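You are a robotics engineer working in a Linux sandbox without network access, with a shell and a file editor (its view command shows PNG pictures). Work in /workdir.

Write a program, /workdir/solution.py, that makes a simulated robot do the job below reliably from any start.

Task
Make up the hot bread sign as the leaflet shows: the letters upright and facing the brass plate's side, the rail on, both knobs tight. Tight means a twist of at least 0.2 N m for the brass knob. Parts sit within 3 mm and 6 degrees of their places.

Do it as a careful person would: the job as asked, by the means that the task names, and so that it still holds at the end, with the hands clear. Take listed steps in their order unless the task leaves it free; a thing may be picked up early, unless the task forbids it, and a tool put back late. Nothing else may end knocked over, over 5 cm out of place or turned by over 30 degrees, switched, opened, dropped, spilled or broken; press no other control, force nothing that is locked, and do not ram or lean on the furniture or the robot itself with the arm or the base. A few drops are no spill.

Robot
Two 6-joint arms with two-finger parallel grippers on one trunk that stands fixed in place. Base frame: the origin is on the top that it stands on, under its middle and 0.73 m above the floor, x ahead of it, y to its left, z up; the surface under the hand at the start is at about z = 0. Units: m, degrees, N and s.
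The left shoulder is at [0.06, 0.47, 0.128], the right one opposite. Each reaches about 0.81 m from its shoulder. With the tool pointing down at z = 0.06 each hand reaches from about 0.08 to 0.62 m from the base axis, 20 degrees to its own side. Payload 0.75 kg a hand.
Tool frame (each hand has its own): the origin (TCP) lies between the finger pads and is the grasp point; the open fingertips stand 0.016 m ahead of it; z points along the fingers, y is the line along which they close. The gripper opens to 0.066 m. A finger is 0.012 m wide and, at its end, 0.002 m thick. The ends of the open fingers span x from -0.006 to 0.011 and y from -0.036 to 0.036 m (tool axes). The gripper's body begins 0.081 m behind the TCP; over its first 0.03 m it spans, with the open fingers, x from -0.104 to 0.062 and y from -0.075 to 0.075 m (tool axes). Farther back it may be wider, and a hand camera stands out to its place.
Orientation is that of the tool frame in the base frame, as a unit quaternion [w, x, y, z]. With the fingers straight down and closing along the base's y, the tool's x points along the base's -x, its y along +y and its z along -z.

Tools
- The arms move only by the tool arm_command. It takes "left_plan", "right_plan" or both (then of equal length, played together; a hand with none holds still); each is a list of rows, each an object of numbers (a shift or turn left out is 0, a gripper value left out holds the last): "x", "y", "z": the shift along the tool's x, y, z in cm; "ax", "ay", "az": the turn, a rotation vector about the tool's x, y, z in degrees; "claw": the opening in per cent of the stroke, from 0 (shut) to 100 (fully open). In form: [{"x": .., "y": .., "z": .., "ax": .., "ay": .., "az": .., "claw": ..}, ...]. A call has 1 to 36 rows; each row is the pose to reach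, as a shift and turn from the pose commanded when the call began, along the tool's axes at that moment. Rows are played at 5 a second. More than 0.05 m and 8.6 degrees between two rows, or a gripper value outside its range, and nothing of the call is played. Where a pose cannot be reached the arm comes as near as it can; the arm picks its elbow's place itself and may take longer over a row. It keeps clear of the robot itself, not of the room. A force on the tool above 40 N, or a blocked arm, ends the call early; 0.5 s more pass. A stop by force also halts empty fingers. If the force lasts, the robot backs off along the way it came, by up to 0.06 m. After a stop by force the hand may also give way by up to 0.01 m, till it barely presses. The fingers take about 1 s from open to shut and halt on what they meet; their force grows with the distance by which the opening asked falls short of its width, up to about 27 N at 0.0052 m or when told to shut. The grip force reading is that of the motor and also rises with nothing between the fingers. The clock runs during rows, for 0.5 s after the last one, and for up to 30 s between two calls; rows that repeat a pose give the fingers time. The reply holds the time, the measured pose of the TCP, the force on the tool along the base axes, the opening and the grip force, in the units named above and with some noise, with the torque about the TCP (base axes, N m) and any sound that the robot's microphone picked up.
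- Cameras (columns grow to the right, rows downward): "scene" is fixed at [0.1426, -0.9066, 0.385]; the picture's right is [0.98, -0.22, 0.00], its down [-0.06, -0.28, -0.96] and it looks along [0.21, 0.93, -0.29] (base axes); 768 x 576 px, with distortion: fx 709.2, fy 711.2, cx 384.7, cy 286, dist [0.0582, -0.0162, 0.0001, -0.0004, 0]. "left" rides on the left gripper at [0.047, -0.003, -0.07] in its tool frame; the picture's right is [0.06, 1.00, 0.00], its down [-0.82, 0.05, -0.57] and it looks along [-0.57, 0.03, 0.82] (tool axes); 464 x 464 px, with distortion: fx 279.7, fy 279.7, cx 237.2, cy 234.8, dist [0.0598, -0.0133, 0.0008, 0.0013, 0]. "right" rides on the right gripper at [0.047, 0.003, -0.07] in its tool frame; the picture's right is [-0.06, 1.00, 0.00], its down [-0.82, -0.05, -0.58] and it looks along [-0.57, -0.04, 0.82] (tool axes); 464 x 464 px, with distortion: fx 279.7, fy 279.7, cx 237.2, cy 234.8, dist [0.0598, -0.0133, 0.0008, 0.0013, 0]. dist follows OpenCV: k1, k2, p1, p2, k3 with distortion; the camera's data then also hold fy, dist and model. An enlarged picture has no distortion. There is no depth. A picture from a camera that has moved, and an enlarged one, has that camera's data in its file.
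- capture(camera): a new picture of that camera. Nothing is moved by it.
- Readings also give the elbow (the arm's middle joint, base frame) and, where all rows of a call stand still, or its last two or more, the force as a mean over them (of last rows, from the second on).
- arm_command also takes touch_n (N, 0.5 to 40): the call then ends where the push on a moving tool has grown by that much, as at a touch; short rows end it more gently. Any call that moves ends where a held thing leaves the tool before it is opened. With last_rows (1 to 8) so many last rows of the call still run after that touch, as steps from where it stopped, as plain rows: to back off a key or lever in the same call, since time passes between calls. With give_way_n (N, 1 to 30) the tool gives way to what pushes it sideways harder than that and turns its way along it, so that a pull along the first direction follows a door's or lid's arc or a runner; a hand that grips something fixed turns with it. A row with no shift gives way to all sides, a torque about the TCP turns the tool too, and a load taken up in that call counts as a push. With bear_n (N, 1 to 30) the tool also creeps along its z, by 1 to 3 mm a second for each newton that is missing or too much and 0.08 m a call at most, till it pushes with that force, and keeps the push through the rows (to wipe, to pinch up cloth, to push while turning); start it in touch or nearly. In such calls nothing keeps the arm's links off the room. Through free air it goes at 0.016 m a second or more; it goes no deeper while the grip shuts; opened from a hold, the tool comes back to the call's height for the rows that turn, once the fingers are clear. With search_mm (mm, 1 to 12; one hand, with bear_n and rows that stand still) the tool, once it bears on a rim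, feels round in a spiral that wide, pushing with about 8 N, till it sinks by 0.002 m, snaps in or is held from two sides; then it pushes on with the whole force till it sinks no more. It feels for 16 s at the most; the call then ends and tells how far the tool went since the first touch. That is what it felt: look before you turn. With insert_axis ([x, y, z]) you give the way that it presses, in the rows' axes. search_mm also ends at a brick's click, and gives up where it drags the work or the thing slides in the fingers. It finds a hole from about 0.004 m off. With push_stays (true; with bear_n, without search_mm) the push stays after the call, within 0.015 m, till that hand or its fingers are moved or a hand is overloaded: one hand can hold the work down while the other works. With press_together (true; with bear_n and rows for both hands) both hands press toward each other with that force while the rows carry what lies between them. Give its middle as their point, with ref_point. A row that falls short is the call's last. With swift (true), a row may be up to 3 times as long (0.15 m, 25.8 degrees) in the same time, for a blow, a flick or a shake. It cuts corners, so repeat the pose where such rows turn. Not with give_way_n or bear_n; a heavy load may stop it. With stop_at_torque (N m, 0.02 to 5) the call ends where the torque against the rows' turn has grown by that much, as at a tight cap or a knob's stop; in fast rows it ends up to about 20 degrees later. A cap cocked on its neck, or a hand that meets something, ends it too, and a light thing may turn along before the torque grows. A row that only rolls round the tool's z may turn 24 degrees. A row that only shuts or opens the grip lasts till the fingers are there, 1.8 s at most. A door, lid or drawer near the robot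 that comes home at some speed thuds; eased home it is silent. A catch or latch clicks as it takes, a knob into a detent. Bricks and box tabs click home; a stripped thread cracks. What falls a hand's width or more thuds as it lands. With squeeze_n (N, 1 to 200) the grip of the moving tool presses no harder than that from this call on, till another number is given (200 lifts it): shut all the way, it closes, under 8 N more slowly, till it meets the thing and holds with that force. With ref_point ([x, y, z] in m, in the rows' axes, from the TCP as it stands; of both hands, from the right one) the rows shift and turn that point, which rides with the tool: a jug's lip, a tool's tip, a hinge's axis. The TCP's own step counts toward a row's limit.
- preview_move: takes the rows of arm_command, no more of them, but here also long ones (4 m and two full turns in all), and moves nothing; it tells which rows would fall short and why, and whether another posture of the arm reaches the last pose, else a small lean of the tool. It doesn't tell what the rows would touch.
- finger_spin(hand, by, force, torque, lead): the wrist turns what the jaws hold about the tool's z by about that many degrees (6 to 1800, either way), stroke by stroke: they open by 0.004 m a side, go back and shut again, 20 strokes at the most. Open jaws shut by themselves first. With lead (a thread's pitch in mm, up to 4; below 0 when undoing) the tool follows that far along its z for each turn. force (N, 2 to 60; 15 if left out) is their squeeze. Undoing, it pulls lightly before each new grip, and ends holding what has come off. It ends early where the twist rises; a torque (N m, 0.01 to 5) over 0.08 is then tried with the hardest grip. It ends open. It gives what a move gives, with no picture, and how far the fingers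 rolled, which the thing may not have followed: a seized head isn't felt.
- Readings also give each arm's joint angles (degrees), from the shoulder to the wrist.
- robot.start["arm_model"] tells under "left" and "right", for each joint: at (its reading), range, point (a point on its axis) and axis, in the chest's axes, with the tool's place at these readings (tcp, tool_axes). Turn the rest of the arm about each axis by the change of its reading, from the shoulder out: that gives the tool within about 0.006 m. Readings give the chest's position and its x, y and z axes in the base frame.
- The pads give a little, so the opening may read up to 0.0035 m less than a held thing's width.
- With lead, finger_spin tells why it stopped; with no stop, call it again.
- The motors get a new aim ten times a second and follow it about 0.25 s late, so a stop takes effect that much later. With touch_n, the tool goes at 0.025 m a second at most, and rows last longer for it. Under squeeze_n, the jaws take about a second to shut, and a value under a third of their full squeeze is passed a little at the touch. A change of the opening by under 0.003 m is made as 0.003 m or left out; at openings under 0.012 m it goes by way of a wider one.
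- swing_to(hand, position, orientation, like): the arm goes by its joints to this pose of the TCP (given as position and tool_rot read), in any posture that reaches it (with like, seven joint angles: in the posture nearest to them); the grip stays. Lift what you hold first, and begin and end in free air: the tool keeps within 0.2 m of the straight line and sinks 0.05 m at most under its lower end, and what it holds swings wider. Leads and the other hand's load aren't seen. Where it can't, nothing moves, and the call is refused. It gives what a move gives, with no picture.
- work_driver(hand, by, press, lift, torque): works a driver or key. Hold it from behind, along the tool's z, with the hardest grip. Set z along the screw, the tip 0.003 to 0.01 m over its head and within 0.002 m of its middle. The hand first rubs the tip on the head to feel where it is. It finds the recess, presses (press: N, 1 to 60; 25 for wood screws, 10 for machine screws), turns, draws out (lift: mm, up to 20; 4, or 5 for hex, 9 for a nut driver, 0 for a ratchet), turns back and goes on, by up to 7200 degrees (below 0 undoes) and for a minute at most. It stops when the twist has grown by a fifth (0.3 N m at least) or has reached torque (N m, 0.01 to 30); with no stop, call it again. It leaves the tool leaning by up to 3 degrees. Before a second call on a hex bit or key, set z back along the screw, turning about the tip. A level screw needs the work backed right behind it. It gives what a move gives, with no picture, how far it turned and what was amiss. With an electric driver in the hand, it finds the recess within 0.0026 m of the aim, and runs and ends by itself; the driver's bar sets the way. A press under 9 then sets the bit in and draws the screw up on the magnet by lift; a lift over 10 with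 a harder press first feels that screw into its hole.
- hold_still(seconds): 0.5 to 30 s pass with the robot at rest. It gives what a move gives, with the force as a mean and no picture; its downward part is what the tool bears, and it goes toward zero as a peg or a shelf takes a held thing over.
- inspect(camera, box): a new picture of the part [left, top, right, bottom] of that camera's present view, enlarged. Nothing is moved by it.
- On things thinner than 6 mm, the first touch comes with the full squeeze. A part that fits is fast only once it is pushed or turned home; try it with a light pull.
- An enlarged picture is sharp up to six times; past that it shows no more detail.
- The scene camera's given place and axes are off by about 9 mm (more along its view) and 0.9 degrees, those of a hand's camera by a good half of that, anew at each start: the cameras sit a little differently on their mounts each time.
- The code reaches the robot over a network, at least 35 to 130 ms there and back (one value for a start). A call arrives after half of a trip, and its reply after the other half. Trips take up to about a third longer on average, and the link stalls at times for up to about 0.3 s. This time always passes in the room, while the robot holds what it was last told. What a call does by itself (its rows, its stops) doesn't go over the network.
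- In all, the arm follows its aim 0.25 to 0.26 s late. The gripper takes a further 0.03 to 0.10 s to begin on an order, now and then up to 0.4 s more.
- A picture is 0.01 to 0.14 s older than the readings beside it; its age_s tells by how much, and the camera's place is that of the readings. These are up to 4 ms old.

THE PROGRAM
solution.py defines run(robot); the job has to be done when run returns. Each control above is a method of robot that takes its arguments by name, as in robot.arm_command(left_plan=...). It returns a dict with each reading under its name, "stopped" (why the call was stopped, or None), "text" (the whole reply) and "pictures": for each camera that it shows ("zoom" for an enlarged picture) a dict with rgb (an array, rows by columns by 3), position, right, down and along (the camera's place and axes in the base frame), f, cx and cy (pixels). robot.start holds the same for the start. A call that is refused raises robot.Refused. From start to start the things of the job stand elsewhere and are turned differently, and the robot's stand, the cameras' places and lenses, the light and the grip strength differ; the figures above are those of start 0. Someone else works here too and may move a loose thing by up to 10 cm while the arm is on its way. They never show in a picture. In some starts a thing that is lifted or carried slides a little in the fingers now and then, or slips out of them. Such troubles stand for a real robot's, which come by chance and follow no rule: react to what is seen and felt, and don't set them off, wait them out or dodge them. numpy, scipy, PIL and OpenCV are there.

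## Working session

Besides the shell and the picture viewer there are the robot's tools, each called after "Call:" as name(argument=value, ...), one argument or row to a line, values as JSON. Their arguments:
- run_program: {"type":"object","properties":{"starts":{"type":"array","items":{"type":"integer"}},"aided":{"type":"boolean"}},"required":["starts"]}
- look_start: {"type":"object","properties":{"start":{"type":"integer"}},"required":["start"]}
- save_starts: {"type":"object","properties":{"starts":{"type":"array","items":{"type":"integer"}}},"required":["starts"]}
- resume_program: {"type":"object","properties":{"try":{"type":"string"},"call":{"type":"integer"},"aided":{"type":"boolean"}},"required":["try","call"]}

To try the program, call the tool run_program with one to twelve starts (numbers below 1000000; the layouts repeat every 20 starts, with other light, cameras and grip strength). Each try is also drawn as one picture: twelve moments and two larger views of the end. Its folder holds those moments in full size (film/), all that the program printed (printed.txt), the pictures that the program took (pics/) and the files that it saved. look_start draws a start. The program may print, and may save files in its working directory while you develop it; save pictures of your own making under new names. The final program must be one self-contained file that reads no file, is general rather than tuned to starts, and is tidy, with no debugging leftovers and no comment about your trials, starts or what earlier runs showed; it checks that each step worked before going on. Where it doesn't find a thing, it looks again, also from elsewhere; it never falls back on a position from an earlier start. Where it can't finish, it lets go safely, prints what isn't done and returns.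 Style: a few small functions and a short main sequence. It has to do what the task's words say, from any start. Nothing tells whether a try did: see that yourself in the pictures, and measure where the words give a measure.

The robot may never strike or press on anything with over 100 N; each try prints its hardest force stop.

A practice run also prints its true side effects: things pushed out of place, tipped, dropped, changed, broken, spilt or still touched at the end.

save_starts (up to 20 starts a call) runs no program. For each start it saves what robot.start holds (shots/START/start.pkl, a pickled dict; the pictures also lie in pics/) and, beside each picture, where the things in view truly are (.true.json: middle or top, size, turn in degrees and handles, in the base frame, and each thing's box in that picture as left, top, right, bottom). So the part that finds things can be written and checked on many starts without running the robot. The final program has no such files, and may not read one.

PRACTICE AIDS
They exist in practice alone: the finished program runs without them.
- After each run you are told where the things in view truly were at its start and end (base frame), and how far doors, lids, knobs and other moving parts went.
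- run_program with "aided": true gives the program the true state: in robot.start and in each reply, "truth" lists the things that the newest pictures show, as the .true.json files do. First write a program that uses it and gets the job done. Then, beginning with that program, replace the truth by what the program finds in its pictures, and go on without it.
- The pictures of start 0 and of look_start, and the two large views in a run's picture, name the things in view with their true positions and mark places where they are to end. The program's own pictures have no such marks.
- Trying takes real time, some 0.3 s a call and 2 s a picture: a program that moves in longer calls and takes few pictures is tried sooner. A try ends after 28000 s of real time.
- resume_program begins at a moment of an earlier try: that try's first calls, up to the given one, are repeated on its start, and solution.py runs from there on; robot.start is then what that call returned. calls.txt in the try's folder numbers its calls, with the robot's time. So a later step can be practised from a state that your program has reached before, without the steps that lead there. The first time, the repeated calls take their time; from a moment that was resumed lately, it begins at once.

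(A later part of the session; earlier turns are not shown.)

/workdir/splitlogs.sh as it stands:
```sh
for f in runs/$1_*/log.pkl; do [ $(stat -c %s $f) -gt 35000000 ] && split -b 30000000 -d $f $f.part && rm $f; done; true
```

Call:
run_program(
  starts=[180,182,183,184,187,188,190,192,194,195,196,197],
  aided=true,
)

```text
start 180: the program ran to its end; ended at 1237 s after 970 calls; force stops 0; side effects: none; picture: runs/036_start180/film.png
truly, at the start (base frame, m): sign base middle [0.291, 0.0, 0.048], turned -84.0 degrees; letter e tile middle [0.231, 0.373, 0.035], turned -67.0 degrees; letter q tile middle [0.249, 0.33, 0.035], turned -67.0 degrees; letter t tile middle [0.286, 0.396, 0.055], turned -67.0 degrees; letter n tile middle [0.304, 0.354, 0.055], turned -67.0 degrees; letter u tile middle [0.227, -0.301, 0.035], turned -85.0 degrees; letter p tile middle [0.23, -0.347, 0.035], turned -85.0 degrees; letter o tile middle [0.286, -0.296, 0.055], turned -85.0 degrees; letter e tile middle [0.29, -0.342, 0.055], turned -85.0 degrees; accented letter a tile middle [0.294, -0.388, 0.055], turned -85.0 degrees; sign rail middle [0.438, -0.004, 0.026], turned -89.0 degrees; brass knob middle [0.512, 0.215, 0.013], turned -165.0 degrees; brass knob middle [0.52, -0.388, 0.013], turned -123.0 degrees; rail rest middle [0.438, -0.004, 0.009], turned -89.0 degrees; letter r tile middle [0.234, -0.393, 0.035], turned -85.0 degrees; letter block middle [0.261, -0.345, 0.018], turned -85.0 degrees
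truly, at the end (base frame, m): sign base middle [0.289, 0.0, 0.048], turned -84.0 degrees; letter e tile middle [0.304, -0.154, 0.045], turned -84.0 degrees; letter q tile middle [0.287, 0.025, 0.045], turned -84.0 degrees; letter t tile middle [0.301, -0.118, 0.045], turned -85.0 degrees; letter n tile middle [0.297, -0.082, 0.045], turned -84.0 degrees; letter u tile middle [0.29, -0.01, 0.045], turned -84.0 degrees; letter p tile middle [0.274, 0.154, 0.045], turned -85.0 degrees; letter o tile middle [0.281, 0.083, 0.045], turned -84.0 degrees; letter e tile middle [0.294, -0.046, 0.045], turned -84.0 degrees; accented letter a tile middle [0.277, 0.119, 0.045], turned -84.0 degrees; sign rail middle [0.289, 0.001, 0.078], turned -84.0 degrees; brass knob middle [0.27, 0.191, 0.098], turned 42.0 degrees; brass knob middle [0.308, -0.191, 0.098], turned -132.0 degrees; letter r tile middle [0.235, -0.392, 0.035], turned -86.0 degrees; letter f tile middle [0.323, 0.312, 0.055], turned -67.0 degrees; letter block middle [0.278, 0.342, 0.018], turned -67.0 degrees

start 182: the program ran to its end; ended at 1130 s after 904 calls; force stops 0; side effects: none; picture: runs/036_start182/film.png
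truly, at the start (base frame, m): sign base middle [0.25, 0.021, 0.048], turned 73.0 degrees; letter e tile middle [0.307, 0.442, 0.035], turned -79.0 degrees; letter q tile middle [0.316, 0.397, 0.035], turned -79.0 degrees; letter t tile middle [0.366, 0.453, 0.055], turned -79.0 degrees; letter n tile middle [0.375, 0.408, 0.055], turned -79.0 degrees; letter u tile middle [0.376, -0.315, 0.035], turned -53.0 degrees; letter p tile middle [0.403, -0.352, 0.035], turned -53.0 degrees; letter o tile middle [0.424, -0.279, 0.055], turned -53.0 degrees; letter e tile middle [0.451, -0.316, 0.055], turned -53.0 degrees; accented letter a tile middle [0.479, -0.353, 0.055], turned -53.0 degrees; sign rail middle [0.417, 0.07, 0.026], turned -88.0 degrees; brass knob middle [0.498, 0.157, 0.013], turned 89.0 degrees; brass knob middle [0.185, -0.422, 0.013], turned 96.0 degrees; rail rest middle [0.417, 0.07, 0.009], turned -88.0 degrees; letter block middle [0.428, -0.333, 0.018], turned -53.0 degrees; letter r tile middle [0.43, -0.388, 0.035], turned -53.0 degrees
truly, at the end (base frame, m): sign base middle [0.249, 0.022, 0.048], turned 74.0 degrees; letter e tile middle [0.263, 0.067, 0.045], turned 73.0 degrees; letter q tile middle [0.243, -0.002, 0.045], turned 74.0 degrees; letter t tile middle [0.284, 0.136, 0.045], turned 74.0 degrees; letter n tile middle [0.273, 0.101, 0.045], turned 74.0 degrees; letter u tile middle [0.253, 0.032, 0.045], turned 74.0 degrees; letter p tile middle [0.207, -0.127, 0.045], turned 73.0 degrees; letter o tile middle [0.227, -0.058, 0.045], turned 74.0 degrees; letter e tile middle [0.294, 0.17, 0.045], turned 74.0 degrees; accented letter a tile middle [0.216, -0.093, 0.045], turned 74.0 degrees; sign rail middle [0.25, 0.021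, 0.078], turned -106.0 degrees; brass knob middle [0.303, 0.206, 0.099], turned 152.0 degrees; brass knob middle [0.195, -0.163, 0.098], turned -90.0 degrees; letter f tile middle [0.384, 0.363, 0.055], turned -80.0 degrees; letter a tile middle [0.325, 0.352, 0.035], turned -80.0 degrees; letter block middle [0.346, 0.402, 0.018], turned -80.0 degrees

start 183: the program ran to its end; ended at 1508 s after 1219 calls; force stops 0; side effects: none; picture: runs/036_start183/film.png
truly, at the start (base frame, m): sign base middle [0.232, 0.102, 0.048], turned -92.0 degrees; letter e tile middle [0.238, 0.479, 0.035], turned -93.0 degrees; letter q tile middle [0.235, 0.433, 0.035], turned -93.0 degrees; letter t tile middle [0.298, 0.476, 0.055], turned -93.0 degrees; letter n tile middle [0.295, 0.43, 0.055], turned -93.0 degrees; letter u tile middle [0.188, -0.16, 0.035], turned -99.0 degrees; letter p tile middle [0.181, -0.206, 0.035], turned -99.0 degrees; letter o tile middle [0.247, -0.17, 0.055], turned -99.0 degrees; letter e tile middle [0.24, -0.216, 0.055], turned -99.0 degrees; accented letter a tile middle [0.232, -0.261, 0.055], turned -99.0 degrees; sign rail middle [0.379, 0.06, 0.026], turned -80.0 degrees; brass knob middle [0.402, 0.536, 0.013], turned -167.0 degrees; brass knob middle [0.381, -0.205, 0.013], turned 154.0 degrees; rail rest middle [0.379, 0.06, 0.009], turned -80.0 degrees; letter block middle [0.211, -0.211, 0.018], turned -99.0 degrees; letter r tile middle [0.173, -0.251, 0.035], turned -99.0 degrees
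truly, at the end (base frame, m): sign base middle [0.23, 0.101, 0.048], turned -92.0 degrees; letter e tile middle [0.224, -0.054, 0.045], turned -92.0 degrees; letter q tile middle [0.23, 0.126, 0.045], turned -92.0 degrees; letter t tile middle [0.225, -0.018, 0.045], turned -92.0 degrees; letter n tile middle [0.227, 0.018, 0.045], turned -92.0 degrees; letter u tile middle [0.229, 0.09, 0.045], turned -92.0 degrees; letter p tile middle [0.235, 0.256, 0.045], turned -92.0 degrees; letter o tile middle [0.233, 0.184, 0.045], turned -92.0 degrees; letter e tile middle [0.228, 0.055, 0.045], turned -93.0 degrees; accented letter a tile middle [0.234, 0.22, 0.045], turned -92.0 degrees; sign rail middle [0.23, 0.102, 0.077], turned -92.0 degrees; brass knob middle [0.237, 0.293, 0.098], turned 87.0 degrees; brass knob middle [0.223, -0.091, 0.098], turned 132.0 degrees; letter f tile middle [0.293, 0.384, 0.055], turned -93.0 degrees; letter a tile middle [0.233, 0.387, 0.035], turned -93.0 degrees; letter block middle [0.266, 0.432, 0.018], turned -93.0 degrees
Setback: the tile does not go in
Setback: the tile does not go in

start 184: the program ran to its end; ended at 1184 s after 939 calls; force stops 0; side effects: none; picture: runs/036_start184/film.png
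truly, at the start (base frame, m): sign base middle [0.232, -0.029, 0.048], turned 73.0 degrees; letter e tile middle [0.285, 0.371, 0.035], turned -71.0 degrees; letter q tile middle [0.3, 0.328, 0.035], turned -71.0 degrees; letter t tile middle [0.342, 0.391, 0.055], turned -71.0 degrees; letter n tile middle [0.357, 0.348, 0.055], turned -71.0 degrees; letter u tile middle [0.248, -0.339, 0.035], turned -58.0 degrees; letter p tile middle [0.273, -0.378, 0.035], turned -58.0 degrees; letter o tile middle [0.299, -0.307, 0.055], turned -58.0 degrees; letter e tile middle [0.324, -0.346, 0.055], turned -58.0 degrees; accented letter a tile middle [0.348, -0.385, 0.055], turned -58.0 degrees; sign rail middle [0.421, 0.022, 0.026], turned -89.0 degrees; brass knob middle [0.498, -0.085, 0.013], turned -80.0 degrees; brass knob middle [0.54, -0.297, 0.013], turned -136.0 degrees; letter block middle [0.299, -0.362, 0.018], turned -58.0 degrees; letter r tile middle [0.298, -0.417, 0.035], turned -58.0 degrees; letter block middle [0.329, 0.338, 0.018], turned -71.0 degrees
truly, at the end (base frame, m): sign base middle [0.229, -0.033, 0.048], turned 73.0 degrees; letter e tile middle [0.243, 0.012, 0.045], turned 73.0 degrees; letter q tile middle [0.223, -0.057, 0.045], turned 74.0 degrees; letter t tile middle [0.264, 0.081, 0.045], turned 73.0 degrees; letter n tile middle [0.253, 0.046, 0.045], turned 73.0 degrees; letter u tile middle [0.233, -0.022, 0.045], turned 73.0 degrees; letter p tile middle [0.185, -0.181, 0.045], turned 73.0 degrees; letter o tile middle [0.206, -0.112, 0.045], turned 73.0 degrees; letter e tile middle [0.274, 0.116, 0.045], turned 73.0 degrees; accented letter a tile middle [0.195, -0.147, 0.045], turned 73.0 degrees; sign rail middle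 [0.229, -0.032, 0.078], turned -107.0 degrees; brass knob middle [0.285, 0.151, 0.098], turned 5.0 degrees; brass knob middle [0.174, -0.217, 0.098], turned -40.0 degrees; letter r tile middle [0.298, -0.417, 0.035], turned -58.0 degrees; letter block middle [0.299, -0.362, 0.018], turned -58.0 degrees; letter f tile middle [0.372, 0.305, 0.055], turned -71.0 degrees

start 187: the program ran to its end; ended at 1480 s after 1209 calls; force stops 0; side effects: none; picture: runs/036_start187/film.png
truly, at the start (base frame, m): sign base middle [0.191, 0.095, 0.048], turned -85.0 degrees; letter e tile middle [0.223, 0.487, 0.035], turned -94.0 degrees; letter q tile middle [0.22, 0.441, 0.035], turned -94.0 degrees; letter t tile middle [0.283, 0.483, 0.055], turned -94.0 degrees; letter n tile middle [0.28, 0.437, 0.055], turned -94.0 degrees; letter u tile middle [0.199, -0.216, 0.035], turned -67.0 degrees; letter p tile middle [0.217, -0.258, 0.035], turned -67.0 degrees; letter o tile middle [0.254, -0.193, 0.055], turned -67.0 degrees; letter e tile middle [0.272, -0.235, 0.055], turned -67.0 degrees; accented letter a tile middle [0.29, -0.277, 0.055], turned -67.0 degrees; sign rail middle [0.311, 0.1, 0.026], turned -85.0 degrees; brass knob middle [0.516, 0.431, 0.013], turned 16.0 degrees; brass knob middle [0.454, -0.234, 0.013], turned 153.0 degrees; rail rest middle [0.311, 0.1, 0.009], turned -85.0 degrees; letter block middle [0.245, -0.246, 0.018], turned -67.0 degrees; leaflet middle [0.571, 0.117, 0.133], turned -78.0 degrees
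truly, at the end (base frame, m): sign base middle [0.189, 0.096, 0.048], turned -85.0 degrees; letter e tile middle [0.202, -0.059, 0.045], turned -85.0 degrees; letter q tile middle [0.187, 0.121, 0.045], turned -85.0 degrees; letter t tile middle [0.199, -0.023, 0.045], turned -85.0 degrees; letter n tile middle [0.196, 0.013, 0.045], turned -85.0 degrees; letter u tile middle [0.19, 0.085, 0.045], turned -85.0 degrees; letter p tile middle [0.175, 0.25, 0.045], turned -86.0 degrees; letter o tile middle [0.181, 0.178, 0.045], turned -86.0 degrees; letter e tile middle [0.193, 0.049, 0.045], turned -85.0 degrees; accented letter a tile middle [0.178, 0.214, 0.045], turned -85.0 degrees; sign rail middle [0.189, 0.096, 0.077], turned -85.0 degrees; brass knob middle [0.172, 0.287, 0.098], turned -27.0 degrees; brass knob middle [0.206, -0.095, 0.098], turned 145.0 degrees; letter f tile middle [0.278, 0.391, 0.055], turned -94.0 degrees; letter a tile middle [0.218, 0.395, 0.035], turned -94.0 degrees; letter block middle [0.251, 0.439, 0.018], turned -94.0 degrees

start 188: the program ran to its end; ended at 1557 s after 1214 calls; force stops 0; side effects: none; picture: runs/036_start188/film.png
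truly, at the start (base frame, m): sign base middle [0.237, 0.119, 0.048], turned -89.0 degrees; letter e tile middle [0.262, 0.52, 0.035], turned -58.0 degrees; letter q tile middle [0.286, 0.481, 0.035], turned -58.0 degrees; letter t tile middle [0.313, 0.552, 0.055], turned -58.0 degrees; letter n tile middle [0.337, 0.513, 0.055], turned -58.0 degrees; letter u tile middle [0.202, -0.217, 0.035], turned -70.0 degrees; letter p tile middle [0.218, -0.261, 0.035], turned -70.0 degrees; letter o tile middle [0.259, -0.197, 0.055], turned -70.0 degrees; letter e tile middle [0.274, -0.24, 0.055], turned -70.0 degrees; accented letter a tile middle [0.29, -0.283, 0.055], turned -70.0 degrees; sign rail middle [0.388, 0.097, 0.026], turned -78.0 degrees; brass knob middle [0.47, 0.432, 0.013], turned 132.0 degrees; brass knob middle [0.475, -0.168, 0.013], turned -105.0 degrees; letter block middle [0.247, -0.25, 0.018], turned -70.0 degrees; letter r tile middle [0.233, -0.304, 0.035], turned -70.0 degrees; rail rest middle [0.376, 0.112, 0.009], turned -97.0 degrees
truly, at the end (base frame, m): sign base middle [0.238, 0.118, 0.048], turned -90.0 degrees; letter e tile middle [0.237, -0.037, 0.045], turned -90.0 degrees; letter q tile middle [0.238, 0.143, 0.045], turned -90.0 degrees; letter t tile middle [0.237, -0.001, 0.045], turned -90.0 degrees; letter n tile middle [0.238, 0.035, 0.045], turned -90.0 degrees; letter u tile middle [0.238, 0.107, 0.045], turned -90.0 degrees; letter p tile middle [0.238, 0.273, 0.045], turned -90.0 degrees; letter o tile middle [0.238, 0.201, 0.045], turned -90.0 degrees; letter e tile middle [0.238, 0.071, 0.045], turned -90.0 degrees; accented letter a tile middle [0.238, 0.237, 0.045], turned -90.0 degrees; sign rail middle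 [0.239, 0.118, 0.078], turned -90.0 degrees; brass knob middle [0.239, 0.31, 0.098], turned 33.0 degrees; brass knob middle [0.237, -0.074, 0.099], turned 123.0 degrees; letter f tile middle [0.362, 0.474, 0.055], turned -58.0 degrees; letter a tile middle [0.311, 0.442, 0.035], turned -58.0 degrees; letter block middle [0.312, 0.497, 0.018], turned -58.0 degrees
Setback: the arm fell short: stopped in row 5 (right hand): the held thing left the tool; the commanded pose is now the measured one
Setback: the arm fell short: stopped in row 5 (right hand): the held thing left the tool; the commanded pose is now the measured one

start 190: the program ran to its end; ended at 1387 s after 1096 calls; force stops 0; side effects: none; picture: runs/036_start190/film.png
truly, at the start (base frame, m): sign base middle [0.21, 0.089, 0.048], turned 85.0 degrees; letter e tile middle [0.231, 0.483, 0.035], turned -106.0 degrees; letter q tile middle [0.219, 0.439, 0.035], turned -106.0 degrees; letter t tile middle [0.289, 0.467, 0.055], turned -106.0 degrees; letter n tile middle [0.277, 0.423, 0.055], turned -106.0 degrees; letter u tile middle [0.107, -0.211, 0.035], turned -103.0 degrees; letter p tile middle [0.097, -0.256, 0.035], turned -103.0 degrees; letter o tile middle [0.165, -0.225, 0.055], turned -103.0 degrees; letter e tile middle [0.155, -0.27, 0.055], turned -103.0 degrees; accented letter a tile middle [0.145, -0.315, 0.055], turned -103.0 degrees; sign rail middle [0.415, 0.058, 0.013], turned -95.0 degrees; brass knob middle [0.369, 0.38, 0.013], turned -139.0 degrees; brass knob middle [0.253, -0.33, 0.013], turned 149.0 degrees; rail rest middle [0.346, 0.068, 0.009], turned -89.0 degrees; leaflet middle [0.555, 0.131, 0.133], turned -88.0 degrees;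 letter block middle [0.126, -0.263, 0.018], turned -103.0 degrees
truly, at the end (base frame, m): sign base middle [0.209, 0.088, 0.048], turned 85.0 degrees; letter e tile middle [0.214, 0.135, 0.045], turned 85.0 degrees; letter q tile middle [0.208, 0.064, 0.045], turned 85.0 degrees; letter t tile middle [0.22, 0.207, 0.045], turned 85.0 degrees; letter n tile middle [0.217, 0.171, 0.045], turned 85.0 degrees; letter u tile middle [0.211, 0.099, 0.045], turned 85.0 degrees; letter p tile middle [0.197, -0.066, 0.045], turned 85.0 degrees; letter o tile middle [0.203, 0.005, 0.045], turned 85.0 degrees; letter e tile middle [0.223, 0.242, 0.045], turned 85.0 degrees; accented letter a tile middle [0.2, -0.03, 0.045], turned 86.0 degrees; sign rail middle [0.21, 0.089, 0.078], turned -95.0 degrees; brass knob middle [0.226, 0.28, 0.098], turned 85.0 degrees; brass knob middle [0.193, -0.103, 0.098], turned 105.0 degrees; letter f tile middle [0.264, 0.378, 0.055], turned -106.0 degrees; letter a tile middle [0.206, 0.394, 0.035], turned -106.0 degrees; letter block middle [0.248, 0.431, 0.018], turned -106.0 degrees

start 192: the program ran to its end; ended at 1198 s after 993 calls; force stops 0; side effects: none; picture: runs/036_start192/film.png
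truly, at the start (base frame, m): sign base middle [0.276, -0.008, 0.048], turned -89.0 degrees; letter e tile middle [0.204, 0.417, 0.035], turned -74.0 degrees; letter q tile middle [0.217, 0.373, 0.035], turned -74.0 degrees; letter t tile middle [0.262, 0.434, 0.055], turned -74.0 degrees; letter n tile middle [0.274, 0.389, 0.055], turned -74.0 degrees; letter u tile middle [0.21, -0.319, 0.035], turned -88.0 degrees; letter p tile middle [0.212, -0.365, 0.035], turned -88.0 degrees; letter o tile middle [0.27, -0.317, 0.055], turned -88.0 degrees; letter e tile middle [0.272, -0.363, 0.055], turned -88.0 degrees; accented letter a tile middle [0.274, -0.409, 0.055], turned -88.0 degrees; sign rail middle [0.172, -0.028, 0.008], turned 88.0 degrees; brass knob middle [0.357, 0.268, 0.013], turned -25.0 degrees; brass knob middle [0.495, -0.268, 0.013], turned -13.0 degrees; rail rest middle [0.38, 0.02, 0.009], turned -90.0 degrees; leaflet middle [0.532, 0.033, 0.133], turned -91.0 degrees; letter block middle [0.243, -0.364, 0.018], turned -88.0 degrees
truly, at the end (base frame, m): sign base middle [0.275, -0.008, 0.048], turned -90.0 degrees; letter e tile middle [0.275, -0.162, 0.045], turned -90.0 degrees; letter q tile middle [0.274, 0.017, 0.045], turned -90.0 degrees; letter t tile middle [0.275, -0.126, 0.045], turned -90.0 degrees; letter n tile middle [0.275, -0.091, 0.045], turned -90.0 degrees; letter u tile middle [0.274, -0.019, 0.045], turned -89.0 degrees; letter p tile middle [0.273, 0.147, 0.045], turned -90.0 degrees; letter o tile middle [0.274, 0.075, 0.045], turned -89.0 degrees; letter e tile middle [0.275, -0.054, 0.045], turned -90.0 degrees; accented letter a tile middle [0.273, 0.112, 0.045], turned -91.0 degrees; sign rail middle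 [0.275, -0.008, 0.078], turned 90.0 degrees; brass knob middle [0.274, 0.184, 0.098], turned -103.0 degrees; brass knob middle [0.276, -0.2, 0.098], turned 126.0 degrees; letter r tile middle [0.214, -0.411, 0.035], turned -88.0 degrees; letter f tile middle [0.287, 0.345, 0.055], turned -74.0 degrees; letter block middle [0.247, 0.381, 0.018], turned -74.0 degrees

start 194: the program ran to its end; ended at 1483 s after 1129 calls; force stops 0; side effects: none; picture: runs/036_start194/film.png
truly, at the start (base frame, m): sign base middle [0.293, -0.024, 0.048], turned -90.0 degrees; letter e tile middle [0.256, 0.34, 0.035], turned -55.0 degrees; letter q tile middle [0.283, 0.302, 0.035], turned -55.0 degrees; letter t tile middle [0.305, 0.374, 0.055], turned -55.0 degrees; letter n tile middle [0.332, 0.337, 0.055], turned -55.0 degrees; letter u tile middle [0.226, -0.368, 0.035], turned -86.0 degrees; letter p tile middle [0.23, -0.414, 0.035], turned -86.0 degrees; letter o tile middle [0.286, -0.364, 0.055], turned -86.0 degrees; letter e tile middle [0.29, -0.41, 0.055], turned -86.0 degrees; accented letter a tile middle [0.293, -0.456, 0.055], turned -86.0 degrees; sign rail middle [0.509, 0.044, 0.008], turned -91.0 degrees; brass knob middle [0.573, 0.262, 0.013], turned 131.0 degrees; brass knob middle [0.365, -0.111, 0.013], turned -90.0 degrees; rail rest middle [0.433, -0.055, 0.009], turned -90.0 degrees; letter a tile middle [0.309, 0.265, 0.035], turned -55.0 degrees; letter f tile middle [0.358, 0.299, 0.055], turned -55.0 degrees
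truly, at the end (base frame, m): sign base middle [0.293, -0.025, 0.048], turned -91.0 degrees; letter e tile middle [0.291, -0.18, 0.045], turned -91.0 degrees; letter q tile middle [0.293, 0.001, 0.045], turned -91.0 degrees; letter t tile middle [0.291, -0.143, 0.045], turned -91.0 degrees; letter n tile middle [0.292, -0.107, 0.045], turned -91.0 degrees; letter u tile middle [0.293, -0.036, 0.045], turned -90.0 degrees; letter p tile middle [0.295, 0.13, 0.045], turned -91.0 degrees; letter o tile middle [0.294, 0.059, 0.045], turned -91.0 degrees; letter e tile middle [0.292, -0.072, 0.045], turned -91.0 degrees; accented letter a tile middle [0.295, 0.094, 0.045], turned -91.0 degrees; sign rail middle [0.293, -0.025, 0.078], turned 89.0 degrees; brass knob middle [0.296, 0.167, 0.098], turned -152.0 degrees; brass knob middle [0.291, -0.217, 0.099], turned 173.0 degrees; letter r tile middle [0.234, -0.46, 0.035], turned -86.0 degrees; letter block middle [0.261, -0.412, 0.018], turned -86.0 degrees; letter f tile middle [0.358, 0.299, 0.055], turned -55.0 degrees
Setback: the base is no longer where it was

start 195: the program ran to its end; ended at 604 s after 375 calls; force stops 0; side effects: none; picture: runs/036_start195/film.png
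truly, at the start (base frame, m): sign base middle [0.256, -0.005, 0.048], turned -94.0 degrees; letter e tile middle [0.202, 0.439, 0.035], turned -105.0 degrees; letter q tile middle [0.19, 0.395, 0.035], turned -105.0 degrees; letter t tile middle [0.26, 0.423, 0.055], turned -105.0 degrees; letter n tile middle [0.247, 0.379, 0.055], turned -105.0 degrees; letter u tile middle [0.194, -0.322, 0.035], turned -68.0 degrees; letter p tile middle [0.211, -0.364, 0.035], turned -68.0 degrees; letter o tile middle [0.25, -0.3, 0.055], turned -68.0 degrees; letter e tile middle [0.267, -0.342, 0.055], turned -68.0 degrees; accented letter a tile middle [0.284, -0.385, 0.055], turned -68.0 degrees; sign rail middle [0.405, -0.036, 0.026], turned -90.0 degrees; brass knob middle [0.547, 0.297, 0.013], turned -4.0 degrees; brass knob middle [0.47, -0.346, 0.013], turned -41.0 degrees; letter r tile middle [0.228, -0.407, 0.035], turned -68.0 degrees; letter block middle [0.24, -0.353, 0.018], turned -68.0 degrees; letter f tile middle [0.235, 0.335, 0.055], turned -105.0 degrees
truly, at the end (base frame, m): sign base middle [0.256, -0.005, 0.048], turned -94.0 degrees; letter e tile middle [0.202, 0.439, 0.035], turned -105.0 degrees; letter q tile middle [0.19, 0.395, 0.035], turned -105.0 degrees; letter t tile middle [0.26, 0.423, 0.055], turned -105.0 degrees; letter n tile middle [0.247, 0.379, 0.055], turned -105.0 degrees; letter u tile middle [0.196, -0.319, 0.035], turned -70.0 degrees; letter p tile middle [0.268, 0.15, 0.045], turned -94.0 degrees; letter o tile middle [0.249, -0.3, 0.055], turned -70.0 degrees; letter e tile middle [0.265, -0.343, 0.055], turned -69.0 degrees; accented letter a tile middle [0.265, 0.114, 0.045], turned -94.0 degrees; sign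 rail middle [0.405, -0.036, 0.026], turned -90.0 degrees; brass knob middle [0.547, 0.297, 0.013], turned -4.0 degrees; brass knob middle [0.47, -0.346, 0.013], turned -41.0 degrees; letter r tile middle [0.222, -0.409, 0.035], turned -70.0 degrees; letter f tile middle [0.235, 0.335, 0.055], turned -105.0 degrees; letter block middle [0.219, 0.387, 0.018], turned -105.0 degrees
Setback: the letter rack is no longer where it was
Setback: the letter rack is no longer where it was
Setback: the letter rack is no longer where it was
Setback: the letter rack is no longer where it was
Setback: the letter rack is no longer where it was
Setback: the letter rack is no longer where it was
Setback: the letter rack is no longer where it was
Setback: the letter rack is no longer where it was
Not done: the letters, the rail, the knobs (too many setbacks).

start 196: the program ran to its end; ended at 1089 s after 890 calls; force stops 0; side effects: none; picture: runs/036_start196/film.png
truly, at the start (base frame, m): sign base middle [0.215, 0.05, 0.048], turned 72.0 degrees; letter e tile middle [0.377, 0.428, 0.035], turned -77.0 degrees; letter q tile middle [0.387, 0.383, 0.035], turned -77.0 degrees; letter t tile middle [0.435, 0.442, 0.055], turned -77.0 degrees; letter n tile middle [0.446, 0.397, 0.055], turned -77.0 degrees; letter u tile middle [0.257, -0.235, 0.035], turned -104.0 degrees; letter p tile middle [0.246, -0.279, 0.035], turned -104.0 degrees; letter o tile middle [0.315, -0.249, 0.055], turned -104.0 degrees; letter e tile middle [0.304, -0.294, 0.055], turned -104.0 degrees; accented letter a tile middle [0.293, -0.338, 0.055], turned -104.0 degrees; sign rail middle [0.419, 0.039, 0.026], turned -93.0 degrees; brass knob middle [0.574, -0.258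, 0.013], turned -48.0 degrees; letter block middle [0.275, -0.287, 0.018], turned -104.0 degrees; letter r tile middle [0.235, -0.324, 0.035], turned -104.0 degrees; rail rest middle [0.419, 0.039, 0.009], turned -93.0 degrees; leaflet middle [0.62, 0.012, 0.133], turned -83.0 degrees
truly, at the end (base frame, m): sign base middle [0.212, 0.051, 0.048], turned 73.0 degrees; letter u tile middle [0.216, 0.062, 0.045], turned 73.0 degrees; letter p tile middle [0.167, -0.097, 0.045], turned 73.0 degrees; letter o tile middle [0.188, -0.028, 0.045], turned 73.0 degrees; letter e tile middle [0.259, 0.199, 0.045], turned 73.0 degrees; accented letter a tile middle [0.178, -0.063, 0.045], turned 73.0 degrees; sign rail middle [0.213, 0.052, 0.078], turned -107.0 degrees; brass knob middle [0.269, 0.234, 0.098], turned 63.0 degrees; brass knob middle [0.156, -0.133, 0.098], turned 99.0 degrees; letter r tile middle [0.235, -0.324, 0.035], turned -104.0 degrees; letter a tile middle [0.398, 0.338, 0.035], turned -77.0 degrees; letter f tile middle [0.457, 0.352, 0.055], turned -77.0 degrees; letter block middle [0.417, 0.39, 0.018], turned -77.0 degrees; letter block middle [0.276, -0.287, 0.018], turned -104.0 degrees

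start 197: the program ran to its end; ended at 1683 s after 1376 calls; force stops 0; side effects: none; picture: runs/036_start197/film.png
truly, at the start (base frame, m): sign base middle [0.203, 0.032, 0.048], turned -83.0 degrees; letter e tile middle [0.212, 0.414, 0.035], turned -105.0 degrees; letter q tile middle [0.201, 0.37, 0.035], turned -105.0 degrees; letter t tile middle [0.271, 0.399, 0.055], turned -105.0 degrees; letter n tile middle [0.259, 0.354, 0.055], turned -105.0 degrees; letter u tile middle [0.146, -0.256, 0.035], turned -78.0 degrees; letter p tile middle [0.156, -0.301, 0.035], turned -78.0 degrees; letter o tile middle [0.205, -0.244, 0.055], turned -78.0 degrees; letter e tile middle [0.215, -0.288, 0.055], turned -78.0 degrees; accented letter a tile middle [0.224, -0.333, 0.055], turned -78.0 degrees; sign rail middle [0.34, 0.044, 0.008], turned 86.0 degrees; brass knob middle [0.513, 0.404, 0.013], turned 160.0 degrees; brass knob middle [0.522, -0.35, 0.013], turned -44.0 degrees; rail rest middle [0.392, 0.076, 0.009], turned -94.0 degrees; leaflet middle [0.586, 0.078, 0.133], turned -79.0 degrees; letter block middle [0.186, -0.295, 0.018], turned -78.0 degrees
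truly, at the end (base frame, m): sign base middle [0.201, 0.031, 0.048], turned -83.0 degrees; letter e tile middle [0.219, -0.124, 0.045], turned -84.0 degrees; letter q tile middle [0.198, 0.056, 0.045], turned -83.0 degrees; letter t tile middle [0.215, -0.087, 0.045], turned -84.0 degrees; letter n tile middle [0.21, -0.052, 0.045], turned -83.0 degrees; letter u tile middle [0.202, 0.02, 0.045], turned -83.0 degrees; letter p tile middle [0.183, 0.184, 0.045], turned -84.0 degrees; letter o tile middle [0.191, 0.113, 0.045], turned -83.0 degrees; letter e tile middle [0.206, -0.016, 0.045], turned -83.0 degrees; accented letter a tile middle [0.187, 0.149, 0.045], turned -83.0 degrees; sign rail middle [0.202, 0.031, 0.077], turned 96.0 degrees; brass knob middle [0.179, 0.221, 0.098], turned 61.0 degrees; brass knob middle [0.223, -0.16, 0.098], turned -125.0 degrees; letter f tile middle [0.248, 0.31, 0.055], turned -105.0 degrees; letter r tile middle [0.167, -0.345, 0.035], turned -78.0 degrees; letter block middle [0.231, 0.362, 0.018], turned -105.0 degrees
Setback: the tile does not go in
```

```bash
cd /workdir && cp solution.py old/sol036.py && bash splitlogs.sh 036; ls runs | tail -15; ls runs/036_start195 | head -50; wc -l src/p*.py
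```

```text
035_start167
035_start170
035_start177
036_start180
036_start182
036_start183
036_start184
036_start187
036_start188
036_start190
036_start192
036_start194
036_start195
036_start196
036_start197
calls.txt
dev.txt
f007.jpg
f010.jpg
f013.jpg
f017.jpg
f020.jpg
f023.jpg
f028.jpg
f031.jpg
f034.jpg
f039.jpg
f044.jpg
f047.jpg
f050.jpg
f055.jpg
f058.jpg
f061.jpg
f072.jpg
f075.jpg
f078.jpg
f081.jpg
f084.jpg
f090.jpg
f096.jpg
f109.jpg
f111.jpg
f116.jpg
f121.jpg
f123.jpg
f127.jpg
f129.jpg
f135.jpg
f137.jpg
f143.jpg
f148.jpg
f149.jpg
f151.jpg
f160.jpg
f165.jpg
f167.jpg
f172.jpg
f177.jpg
f179.jpg
f183.jpg
f185.jpg
f191.jpg
f193.jpg
f199.jpg
f204.jpg
  203 src/p1_math.py
  279 src/p2_shapes.py
  207 src/p3_arm.py
  273 src/p4_world.py
  176 src/p5_plan.py
  220 src/p6_find.py
  400 src/p7_job.py
 1758 total
```

```bash
cd /workdir && cat src/p7_job.py
```

```text
# ---------------------------------------------------------------- handling parts

GENTLY = dict(push=(0, 0, 0))


def stays_put(world, arm, thing):
    """Measures where a thing is now, unless it has gone from where it was."""
    before, view = apply(thing.pose(), thing.shape.points), world.look(arm)
    undo = world.belief.checkpoint()
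    if world.sees(view, thing) and norm(apply(thing.pose(), thing.shape.points) - before, axis=1).max() < 0.008:
        return True
    undo()
    return False


def watch(world, arm, thing):
    if not stays_put(world, arm, thing):
        raise Trouble(f"the {thing.name} is no longer where it was")


def gripping(arm):
    return abs(arm.width - span(arm.load, inv(arm.grip.value))) < 0.003


def check_grip(arms):
    if not all(map(gripping, arms)):
        raise Trouble(f"the fingers do not hold the {arms[0].load.name}")


def reach(world, part, hold):
    """Brings the open fingers round a part, looking at it on the way."""
    rig, landmark = world.rig, part.holder if isinstance(part.holder, Rack) else part
    arms = [arm for arm in rig.arms if arm.side in hold]
    park(rig, but=[arms[0], part.holder])
    for arm in arms:
        grip = hold[arm.side]
        arm.grip = Unknown(inv(grip))
        fly(rig, arm, part.pose() @ grip @ shift(z=-90) @ inv(grip), opening=opening_for(part, grip))
        watch(world, arm, landmark)
    rig.back(arms, 35, part.pose())
    for arm in arms:
        watch(world, arm, landmark)
    rig.settle(arms, part.pose(), (1, 1, 1.5))
    return arms


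def shut(world, arms, part):
    """Shuts the fingers on a part, which centres it between them."""
    world.rig.stay(arms, opening=0)
    T = part.pose()
    world.belief.fix(part.place)
    for arm in arms:
        off = (inv(arm.pose()) @ T @ inv(arm.grip.value))[:3, 3]
        arm.load, arm.grip = part, Unknown(pose(off * (1, 0, 1)) @ arm.grip.value)
        part.holder, part.place = arm, arm.grip
        world.doubt(part, spread((1, 0.6, 1), (1, 1.5, 0.7)))
    check_grip(arms)


def let_go(world, arms):
    world.rig.stay(arms, opening=opening_for(arms[0].load, inv(arms[0].grip.value)))
    for arm in arms:
        world.belief.fix(arm.grip)
        arm.load = None


def leave(world, arms, part):
    """Draws the open fingers back from a part and checks that it has stayed."""
    world.rig.back(arms, 40)
    for arm in arms:
        watch(world, arm, part)


def take(world, part, hold):
    """Grips a part, lifts it clear and measures how it sits in the fingers."""
    arms = reach(world, part, hold)
    part.last_pose = part.pose()
    shut(world, arms, part)
    if isinstance(part, Knob):  # which may lie right under an arm's shoulder
        world.rig.back(arms, 70, **GENTLY)
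    else:
        world.rig.lift(arms, shift(z=25), 5, **GENTLY)
        world.rig.lift(arms, shift(z=-25) @ part.lift)
    check_grip(arms)
    for arm in arms:
        world.sees(world.look(arm), part)
    return arms


def carry(rig, arms, T):
    if len(arms) == 1:
        park(rig, but=arms)
        fly(rig, arms[0], T)
    rig.move(arms, T)
    check_grip(arms)


def release(world, arms, T):
    """Lets go of a part on the table. A tile that keels over against a finger is stood up again."""
    part = arms[0].load
    let_go(world, arms)
    for _ in range(3):
        world.put(part, None, T, part.slack(2, 2))
        if not isinstance(part, Tile) or stays_put(world, arms[0], part) and abs(part.pose()[2, 1] - T[2, 1]) < 0.06:
            return
        for opening in (0, arms[0].width):
            world.rig.stay(arms, opening=opening)


def set_down(world, arms, T):
    rig, part = world.rig, arms[0].load
    carry(rig, arms, part.lift @ T)
    for above in (part.lift, shift(z=15)):
        rig.settle(arms, above @ T, 4)
        for arm in arms:
            view = world.look(arm)
            world.sees(view, world.base)
            world.sees(view, part)
    rig.settle(arms, shift(z=4) @ T, 1.5)
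    rig.move(arms, shift(z=-2) @ T, 1.5, **GENTLY)
    release(world, arms, T)
    leave(world, arms, part)


def put_aside(world, arms):
    """Puts the part on a free spot, upright or else as it lay; the rail may also go on its rest."""
    part, hold = arms[0].load, {arm.side: inv(arm.grip.value) for arm in arms}
    obstacles = world.poses(but=part)
    as_it_lay = part.shape.lying(pose(r=part.last_pose[:3, :3])) * int(part.last_pose[2, 2] < 0.8)
    spots, next_holds = free_spots(part, obstacles, part.rests[:1] + as_it_lay), part.seating_holds + part.righting_holds()
    if part is world.rail and world.rest.known():
        spots += [(0, world.rest.pose() @ shift(z=REST_TOP) @ turn(z=yaw)) for yaw in (0, 180)]
    spot = cheapest(spots, lambda spot: effort(part, hold, spot[1], obstacles)
                    + min(effort(part, next_hold, spot[1], obstacles) for next_hold in next_holds))
    if spot is None:
        raise Trouble(f"there is no room to put the {part.name} down")
    set_down(world, arms, spot[1])


def pluck(world, part, hold):
    put_aside(world, take(world, part, hold))
    part.astray = True


def drag(world, part, hold, T):
    arms = reach(world, part, hold)
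    shut(world, arms, part)
    world.rig.move(arms, shift(z=1) @ T, 6, **GENTLY)
    let_go(world, arms)
    world.put(part, None, T, PUSHED)
    world.rig.back(arms, 60)
    world.sees(world.look(arms[0]), part)


def turn_upright(world, part, first, second, T):
    """One hand lifts a part that lies on its side or back. The other takes it over by its top and puts it down."""
    rig, keep_level = world.rig, part is world.rail
    giver = take(world, part, first)
    carry(rig, giver, rolled(T, part.last_pose) if keep_level else T)
    rig.move(giver, T)
    taker = reach(world, part, second)
    shut(world, taker, part)
    let_go(world, giver)
    rig.back(giver, 90)
    park(rig, but=taker)
    rig.move(taker, rolled(T, np.eye(4)) if keep_level else T)
    put_aside(world, taker)


# ---------------------------------------------------------------- making up the sign

NUDGES = [(s * x, s * y) for x, y in ((0, 0), (1.4, 0), (0, 1.2), (1.4, 1.2), (1.4, -1.2), (2.8, 0)) for s in (-1, 1)]
JOLTED, SEATED = spread((0.5, 0.5, 0), (0, 0, 0.2)), spread((0.3, 0.3, 0.7), 0.3)
TIGHT = 0.245  # N m, with the wrist's own friction


def insert(world, arms, seat):
    """Lowers the part into its seat in the base. Where it lands on the rim, it is lifted and aimed anew."""
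    rig, base, part = world.rig, world.base, arms[0].load

    def mouth(x, y, z):
        return base.pose() @ shift(x, y, z + part.depth) @ seat

    def sunk():
        return min(-arm.miss(mouth(0, 0, 0))[2] for arm in arms)

    def take_aim():
        check_grip(arms)
        world.doubt(base, JOLTED)
        for arm in arms:
            view = world.look(arm)
            world.sees(view, base)
            if part.looseness is not None:
                world.doubt(part, part.looseness)
                if not world.sees(view, part):
                    raise Trouble(f"the {part.name} has slipped in the fingers")

    carry(rig, arms, mouth(0, 0, part.hover))
    world.doubt(base, JOLTED)
    for arm in arms:
        watch(world, arm, base)
    take_aim()
    for nudge in NUDGES:
        rig.settle(arms, mouth(*nudge, 6), (1, 1, 2), tries=2)
        take_aim()
        rig.settle(arms, mouth(*nudge, 2), (part.aim, part.aim, 1.5))
        rig.move(arms, mouth(*nudge, -5.5), 1.5, **GENTLY)
        if sunk() > 3.5:
            rig.move(arms, mouth(*nudge, -part.depth - 2), 2.5, **GENTLY)
            if sunk() > part.depth - part.leeway:
                return check_grip(arms)
        rig.lift(arms, shift(z=sunk() + 6), 4, **GENTLY)
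    raise Trouble(f"the {part.name} does not go in")


def bring(world, part, hold, goal, stops):
    """Takes a part to a stop on the table, or into the base."""
    seat = inv(world.base.pose()) @ goal
    arms = take(world, part, hold)
    if stops:
        set_down(world, arms, goal)
        return
    insert(world, arms, seat)
    let_go(world, arms)
    world.put(part, world.base, seat, SEATED)
    world.doubt(world.base, JOLTED)
    if isinstance(part, Tile):  # Seen edge on, it would look much the same upright and on its side.
        world.rig.back(arms, 40)
        review(world, part, trusted=True)
    else:
        leave(world, arms, part)


def advance(world, part):
    """Takes a part one step toward its seat: rights it, moves it on or frees it."""
    for planner, action in ((meeting, turn_upright), (route, bring), (slide, drag), (way_out, pluck)):
        if plan := planner(world, part):
            part.failed_holds.append(plan[0])
            action(world, part, *plan)
            part.failed_holds.pop()
            return
    raise Trouble(f"the {part.name} cannot be gripped where it lies")


def sits_in(world, part, seat):
    off = inv(world.base.pose() @ seat) @ part.pose()
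    return norm(off[:2, 3]) < 3 * MM and -9 < off[2, 3] / MM < part.leeway and norm(rotvec(off)) < rad(20)


def install(world, part):
    for _ in range(8):
        locate(world, [world.base, part.root()])
        for seat in part.seats:
            if sits_in(world, part, seat):
                sunk = min(0, (inv(world.base.pose() @ seat) @ part.pose())[2, 3])
                return world.put(part, world.base, seat @ pose((0, 0, sunk)))
        advance(world, part)
    raise Trouble(f"the {part.name} gets no nearer to its seat")


def stroke(rig, arm):
    """Turns the knob, pressing on it, as far as the wrist goes. Where the twist rises, gives three readings of it."""
    twists = []
    rig.stay([arm], opening=0)
    rig.stay([arm], push=(0, 0, -7))
    while arm.q[5] < rad(140) and len(twists) < 3 and arm.width > KNOB.size[0] - 0.0014:
        rig.roll(arm, 8 if twists else 22)
        if twists or arm.torque > 0.18:
            twists.append(arm.torque)
    return twists


def fasten(world, knob):
    """Sets a knob on its post and screws it down, gripping it anew for each stroke, until it is tight on the rail."""
    install(world, knob)
    rig, base, post, firm = world.rig, world.base, knob.place.value[:2, 3], 0
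    hold = min(knob.turning_holds, key=lambda hold: effort(knob, hold, knob.pose(), world.poses(but=knob)))
    world.doubt(knob, SEATED)
    [arm] = reach(world, knob, hold)
    for _ in range(16):
        if not firm or arm.q[5] > rad(60):
            rig.roll(arm, -158 - deg(arm.q[5]))
            rig.anchor([arm])
        place = inv(base.pose()) @ arm.tip()
        world.put(knob, base, pose((*post, knob.place.value[2, 3])) @ turn(z=heading(place)), SEATED)
        world.doubt(base, JOLTED)
        watch(world, arm, knob)
        rig.settle([arm], knob.pose(), (0.6, 0.6, 1.2), tries=4)
        height = arm.tip()[2, 3]
        twists = stroke(rig, arm)
        knob.place.value = shift(z=np.clip((arm.tip()[2, 3] - height) / MM, -0.85, 0)) @ knob.place.value
        rig.stay([arm], opening=opening_for(knob, hold[arm.side]))
        if knob.place.value[2, 3] < (RAIL_TOP + 2.5) * MM:
            firm += sum(twist > TIGHT for twist in twists)
        if firm >= 3:
            return leave(world, [arm], knob)
    raise Trouble("the knob does not come tight")


# ---------------------------------------------------------------- the job

ATTEMPTS = 8


def draw_back(world):
    """Gets the hands away from whatever they touch. A part that is no longer between the fingers is lost."""
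    rig = world.rig
    for arm in rig.arms:
        part = arm.load
        if part and not gripping(arm):
            let_go(world, [arm])
            if not any(other.load is part for other in rig.arms):
                world.lose(part)
        elif not part:
            rig.stay([arm], opening=min(arm.width + 0.01, STROKE))
    with suppress(Trouble):
        rig.back(rig.arms, 50)


def recover(world, parts, trust_base):
    """Frees the hands and looks anew at the base and at the parts in hand."""
    draw_back(world)
    for thing in dict.fromkeys([*set(parts) & {world.rail}, world.base, *(part.root() for part in parts), *parts]):
        if holding := [arm for arm in world.rig.arms if arm.load is thing]:
            put_aside(world, holding)
        else:
            review(world, thing, trusted=trust_base if thing is world.base else isinstance(thing.holder, Thing))


def persist(world, step, *parts):
    """Does a step, and tries it again after a setback."""
    for attempt in range(ATTEMPTS):
        try:
            if attempt:
                recover(world, parts, trust_base=attempt % 3 > 0)
            return step(world, *parts)
        except Trouble as trouble:
            print("Setback:", trouble)
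    raise Trouble("too many setbacks")


def survey(world):
    """Finds the things on the table and reads the letters."""
    locate(world, [world.base])
    for arm in world.rig.arms:
        calibrate(world, arm)
    find(world, [world.leaflet, world.rail, world.rest, *world.racks, *world.knobs])
    locate(world, [world.rail, *world.racks, *world.knobs])
    for rack in world.racks:
        read_rack(world, rack)
    if Counter(WORD) - Counter(tile.letter for tile in world.tiles):
        for rack in world.racks:
            world.lose(rack)
        raise Trouble("some letters were not found")


def set_letters(world):
    persist(world, survey)
    for letter, x in zip(WORD, SLOT_X):
        slot = apply(world.base.pose(), (x * MM, 0, 0))
        tile = min((tile for tile in world.tiles if tile.letter == letter and not tile.seats),
                   key=lambda tile: norm(tile.centre() - slot))
        tile.seats = [shift(x, 0, SLOT_FLOOR)]
        persist(world, install, tile)


def put_rail_on(world):
    persist(world, install, world.rail)


def screw_knobs_on(world):
    posts = sorted((-POST_X, POST_X), key=lambda x: (world.base.pose() @ shift(x))[1, 3])
    for knob, x in zip(sorted(world.knobs, key=lambda knob: knob.centre()[1]), posts):
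        knob.seats = [shift(x, 0, POST_TIP - knob.depth) @ turn(z=yaw) for yaw in ANY_YAW]
        persist(world, fasten, knob)


def stand_down(world):
    """Puts down whatever the hands still hold and takes them clear."""
    holding = [arm for arm in world.rig.arms if arm.load]
    with suppress(Trouble):
        if holding:
            put_aside(world, holding)
    with suppress(Trouble):
        draw_back(world)
        park(world.rig)


def run(robot):
    world = World(robot)
    to_do = {"the letters": set_letters, "the rail": put_rail_on, "the knobs": screw_knobs_on}
    try:
        for name, step in list(to_do.items()):
            step(world)
            del to_do[name]
    except Trouble as trouble:
        print(f"Not done: {', '.join(to_do)} ({trouble}).")
    stand_down(world)
```

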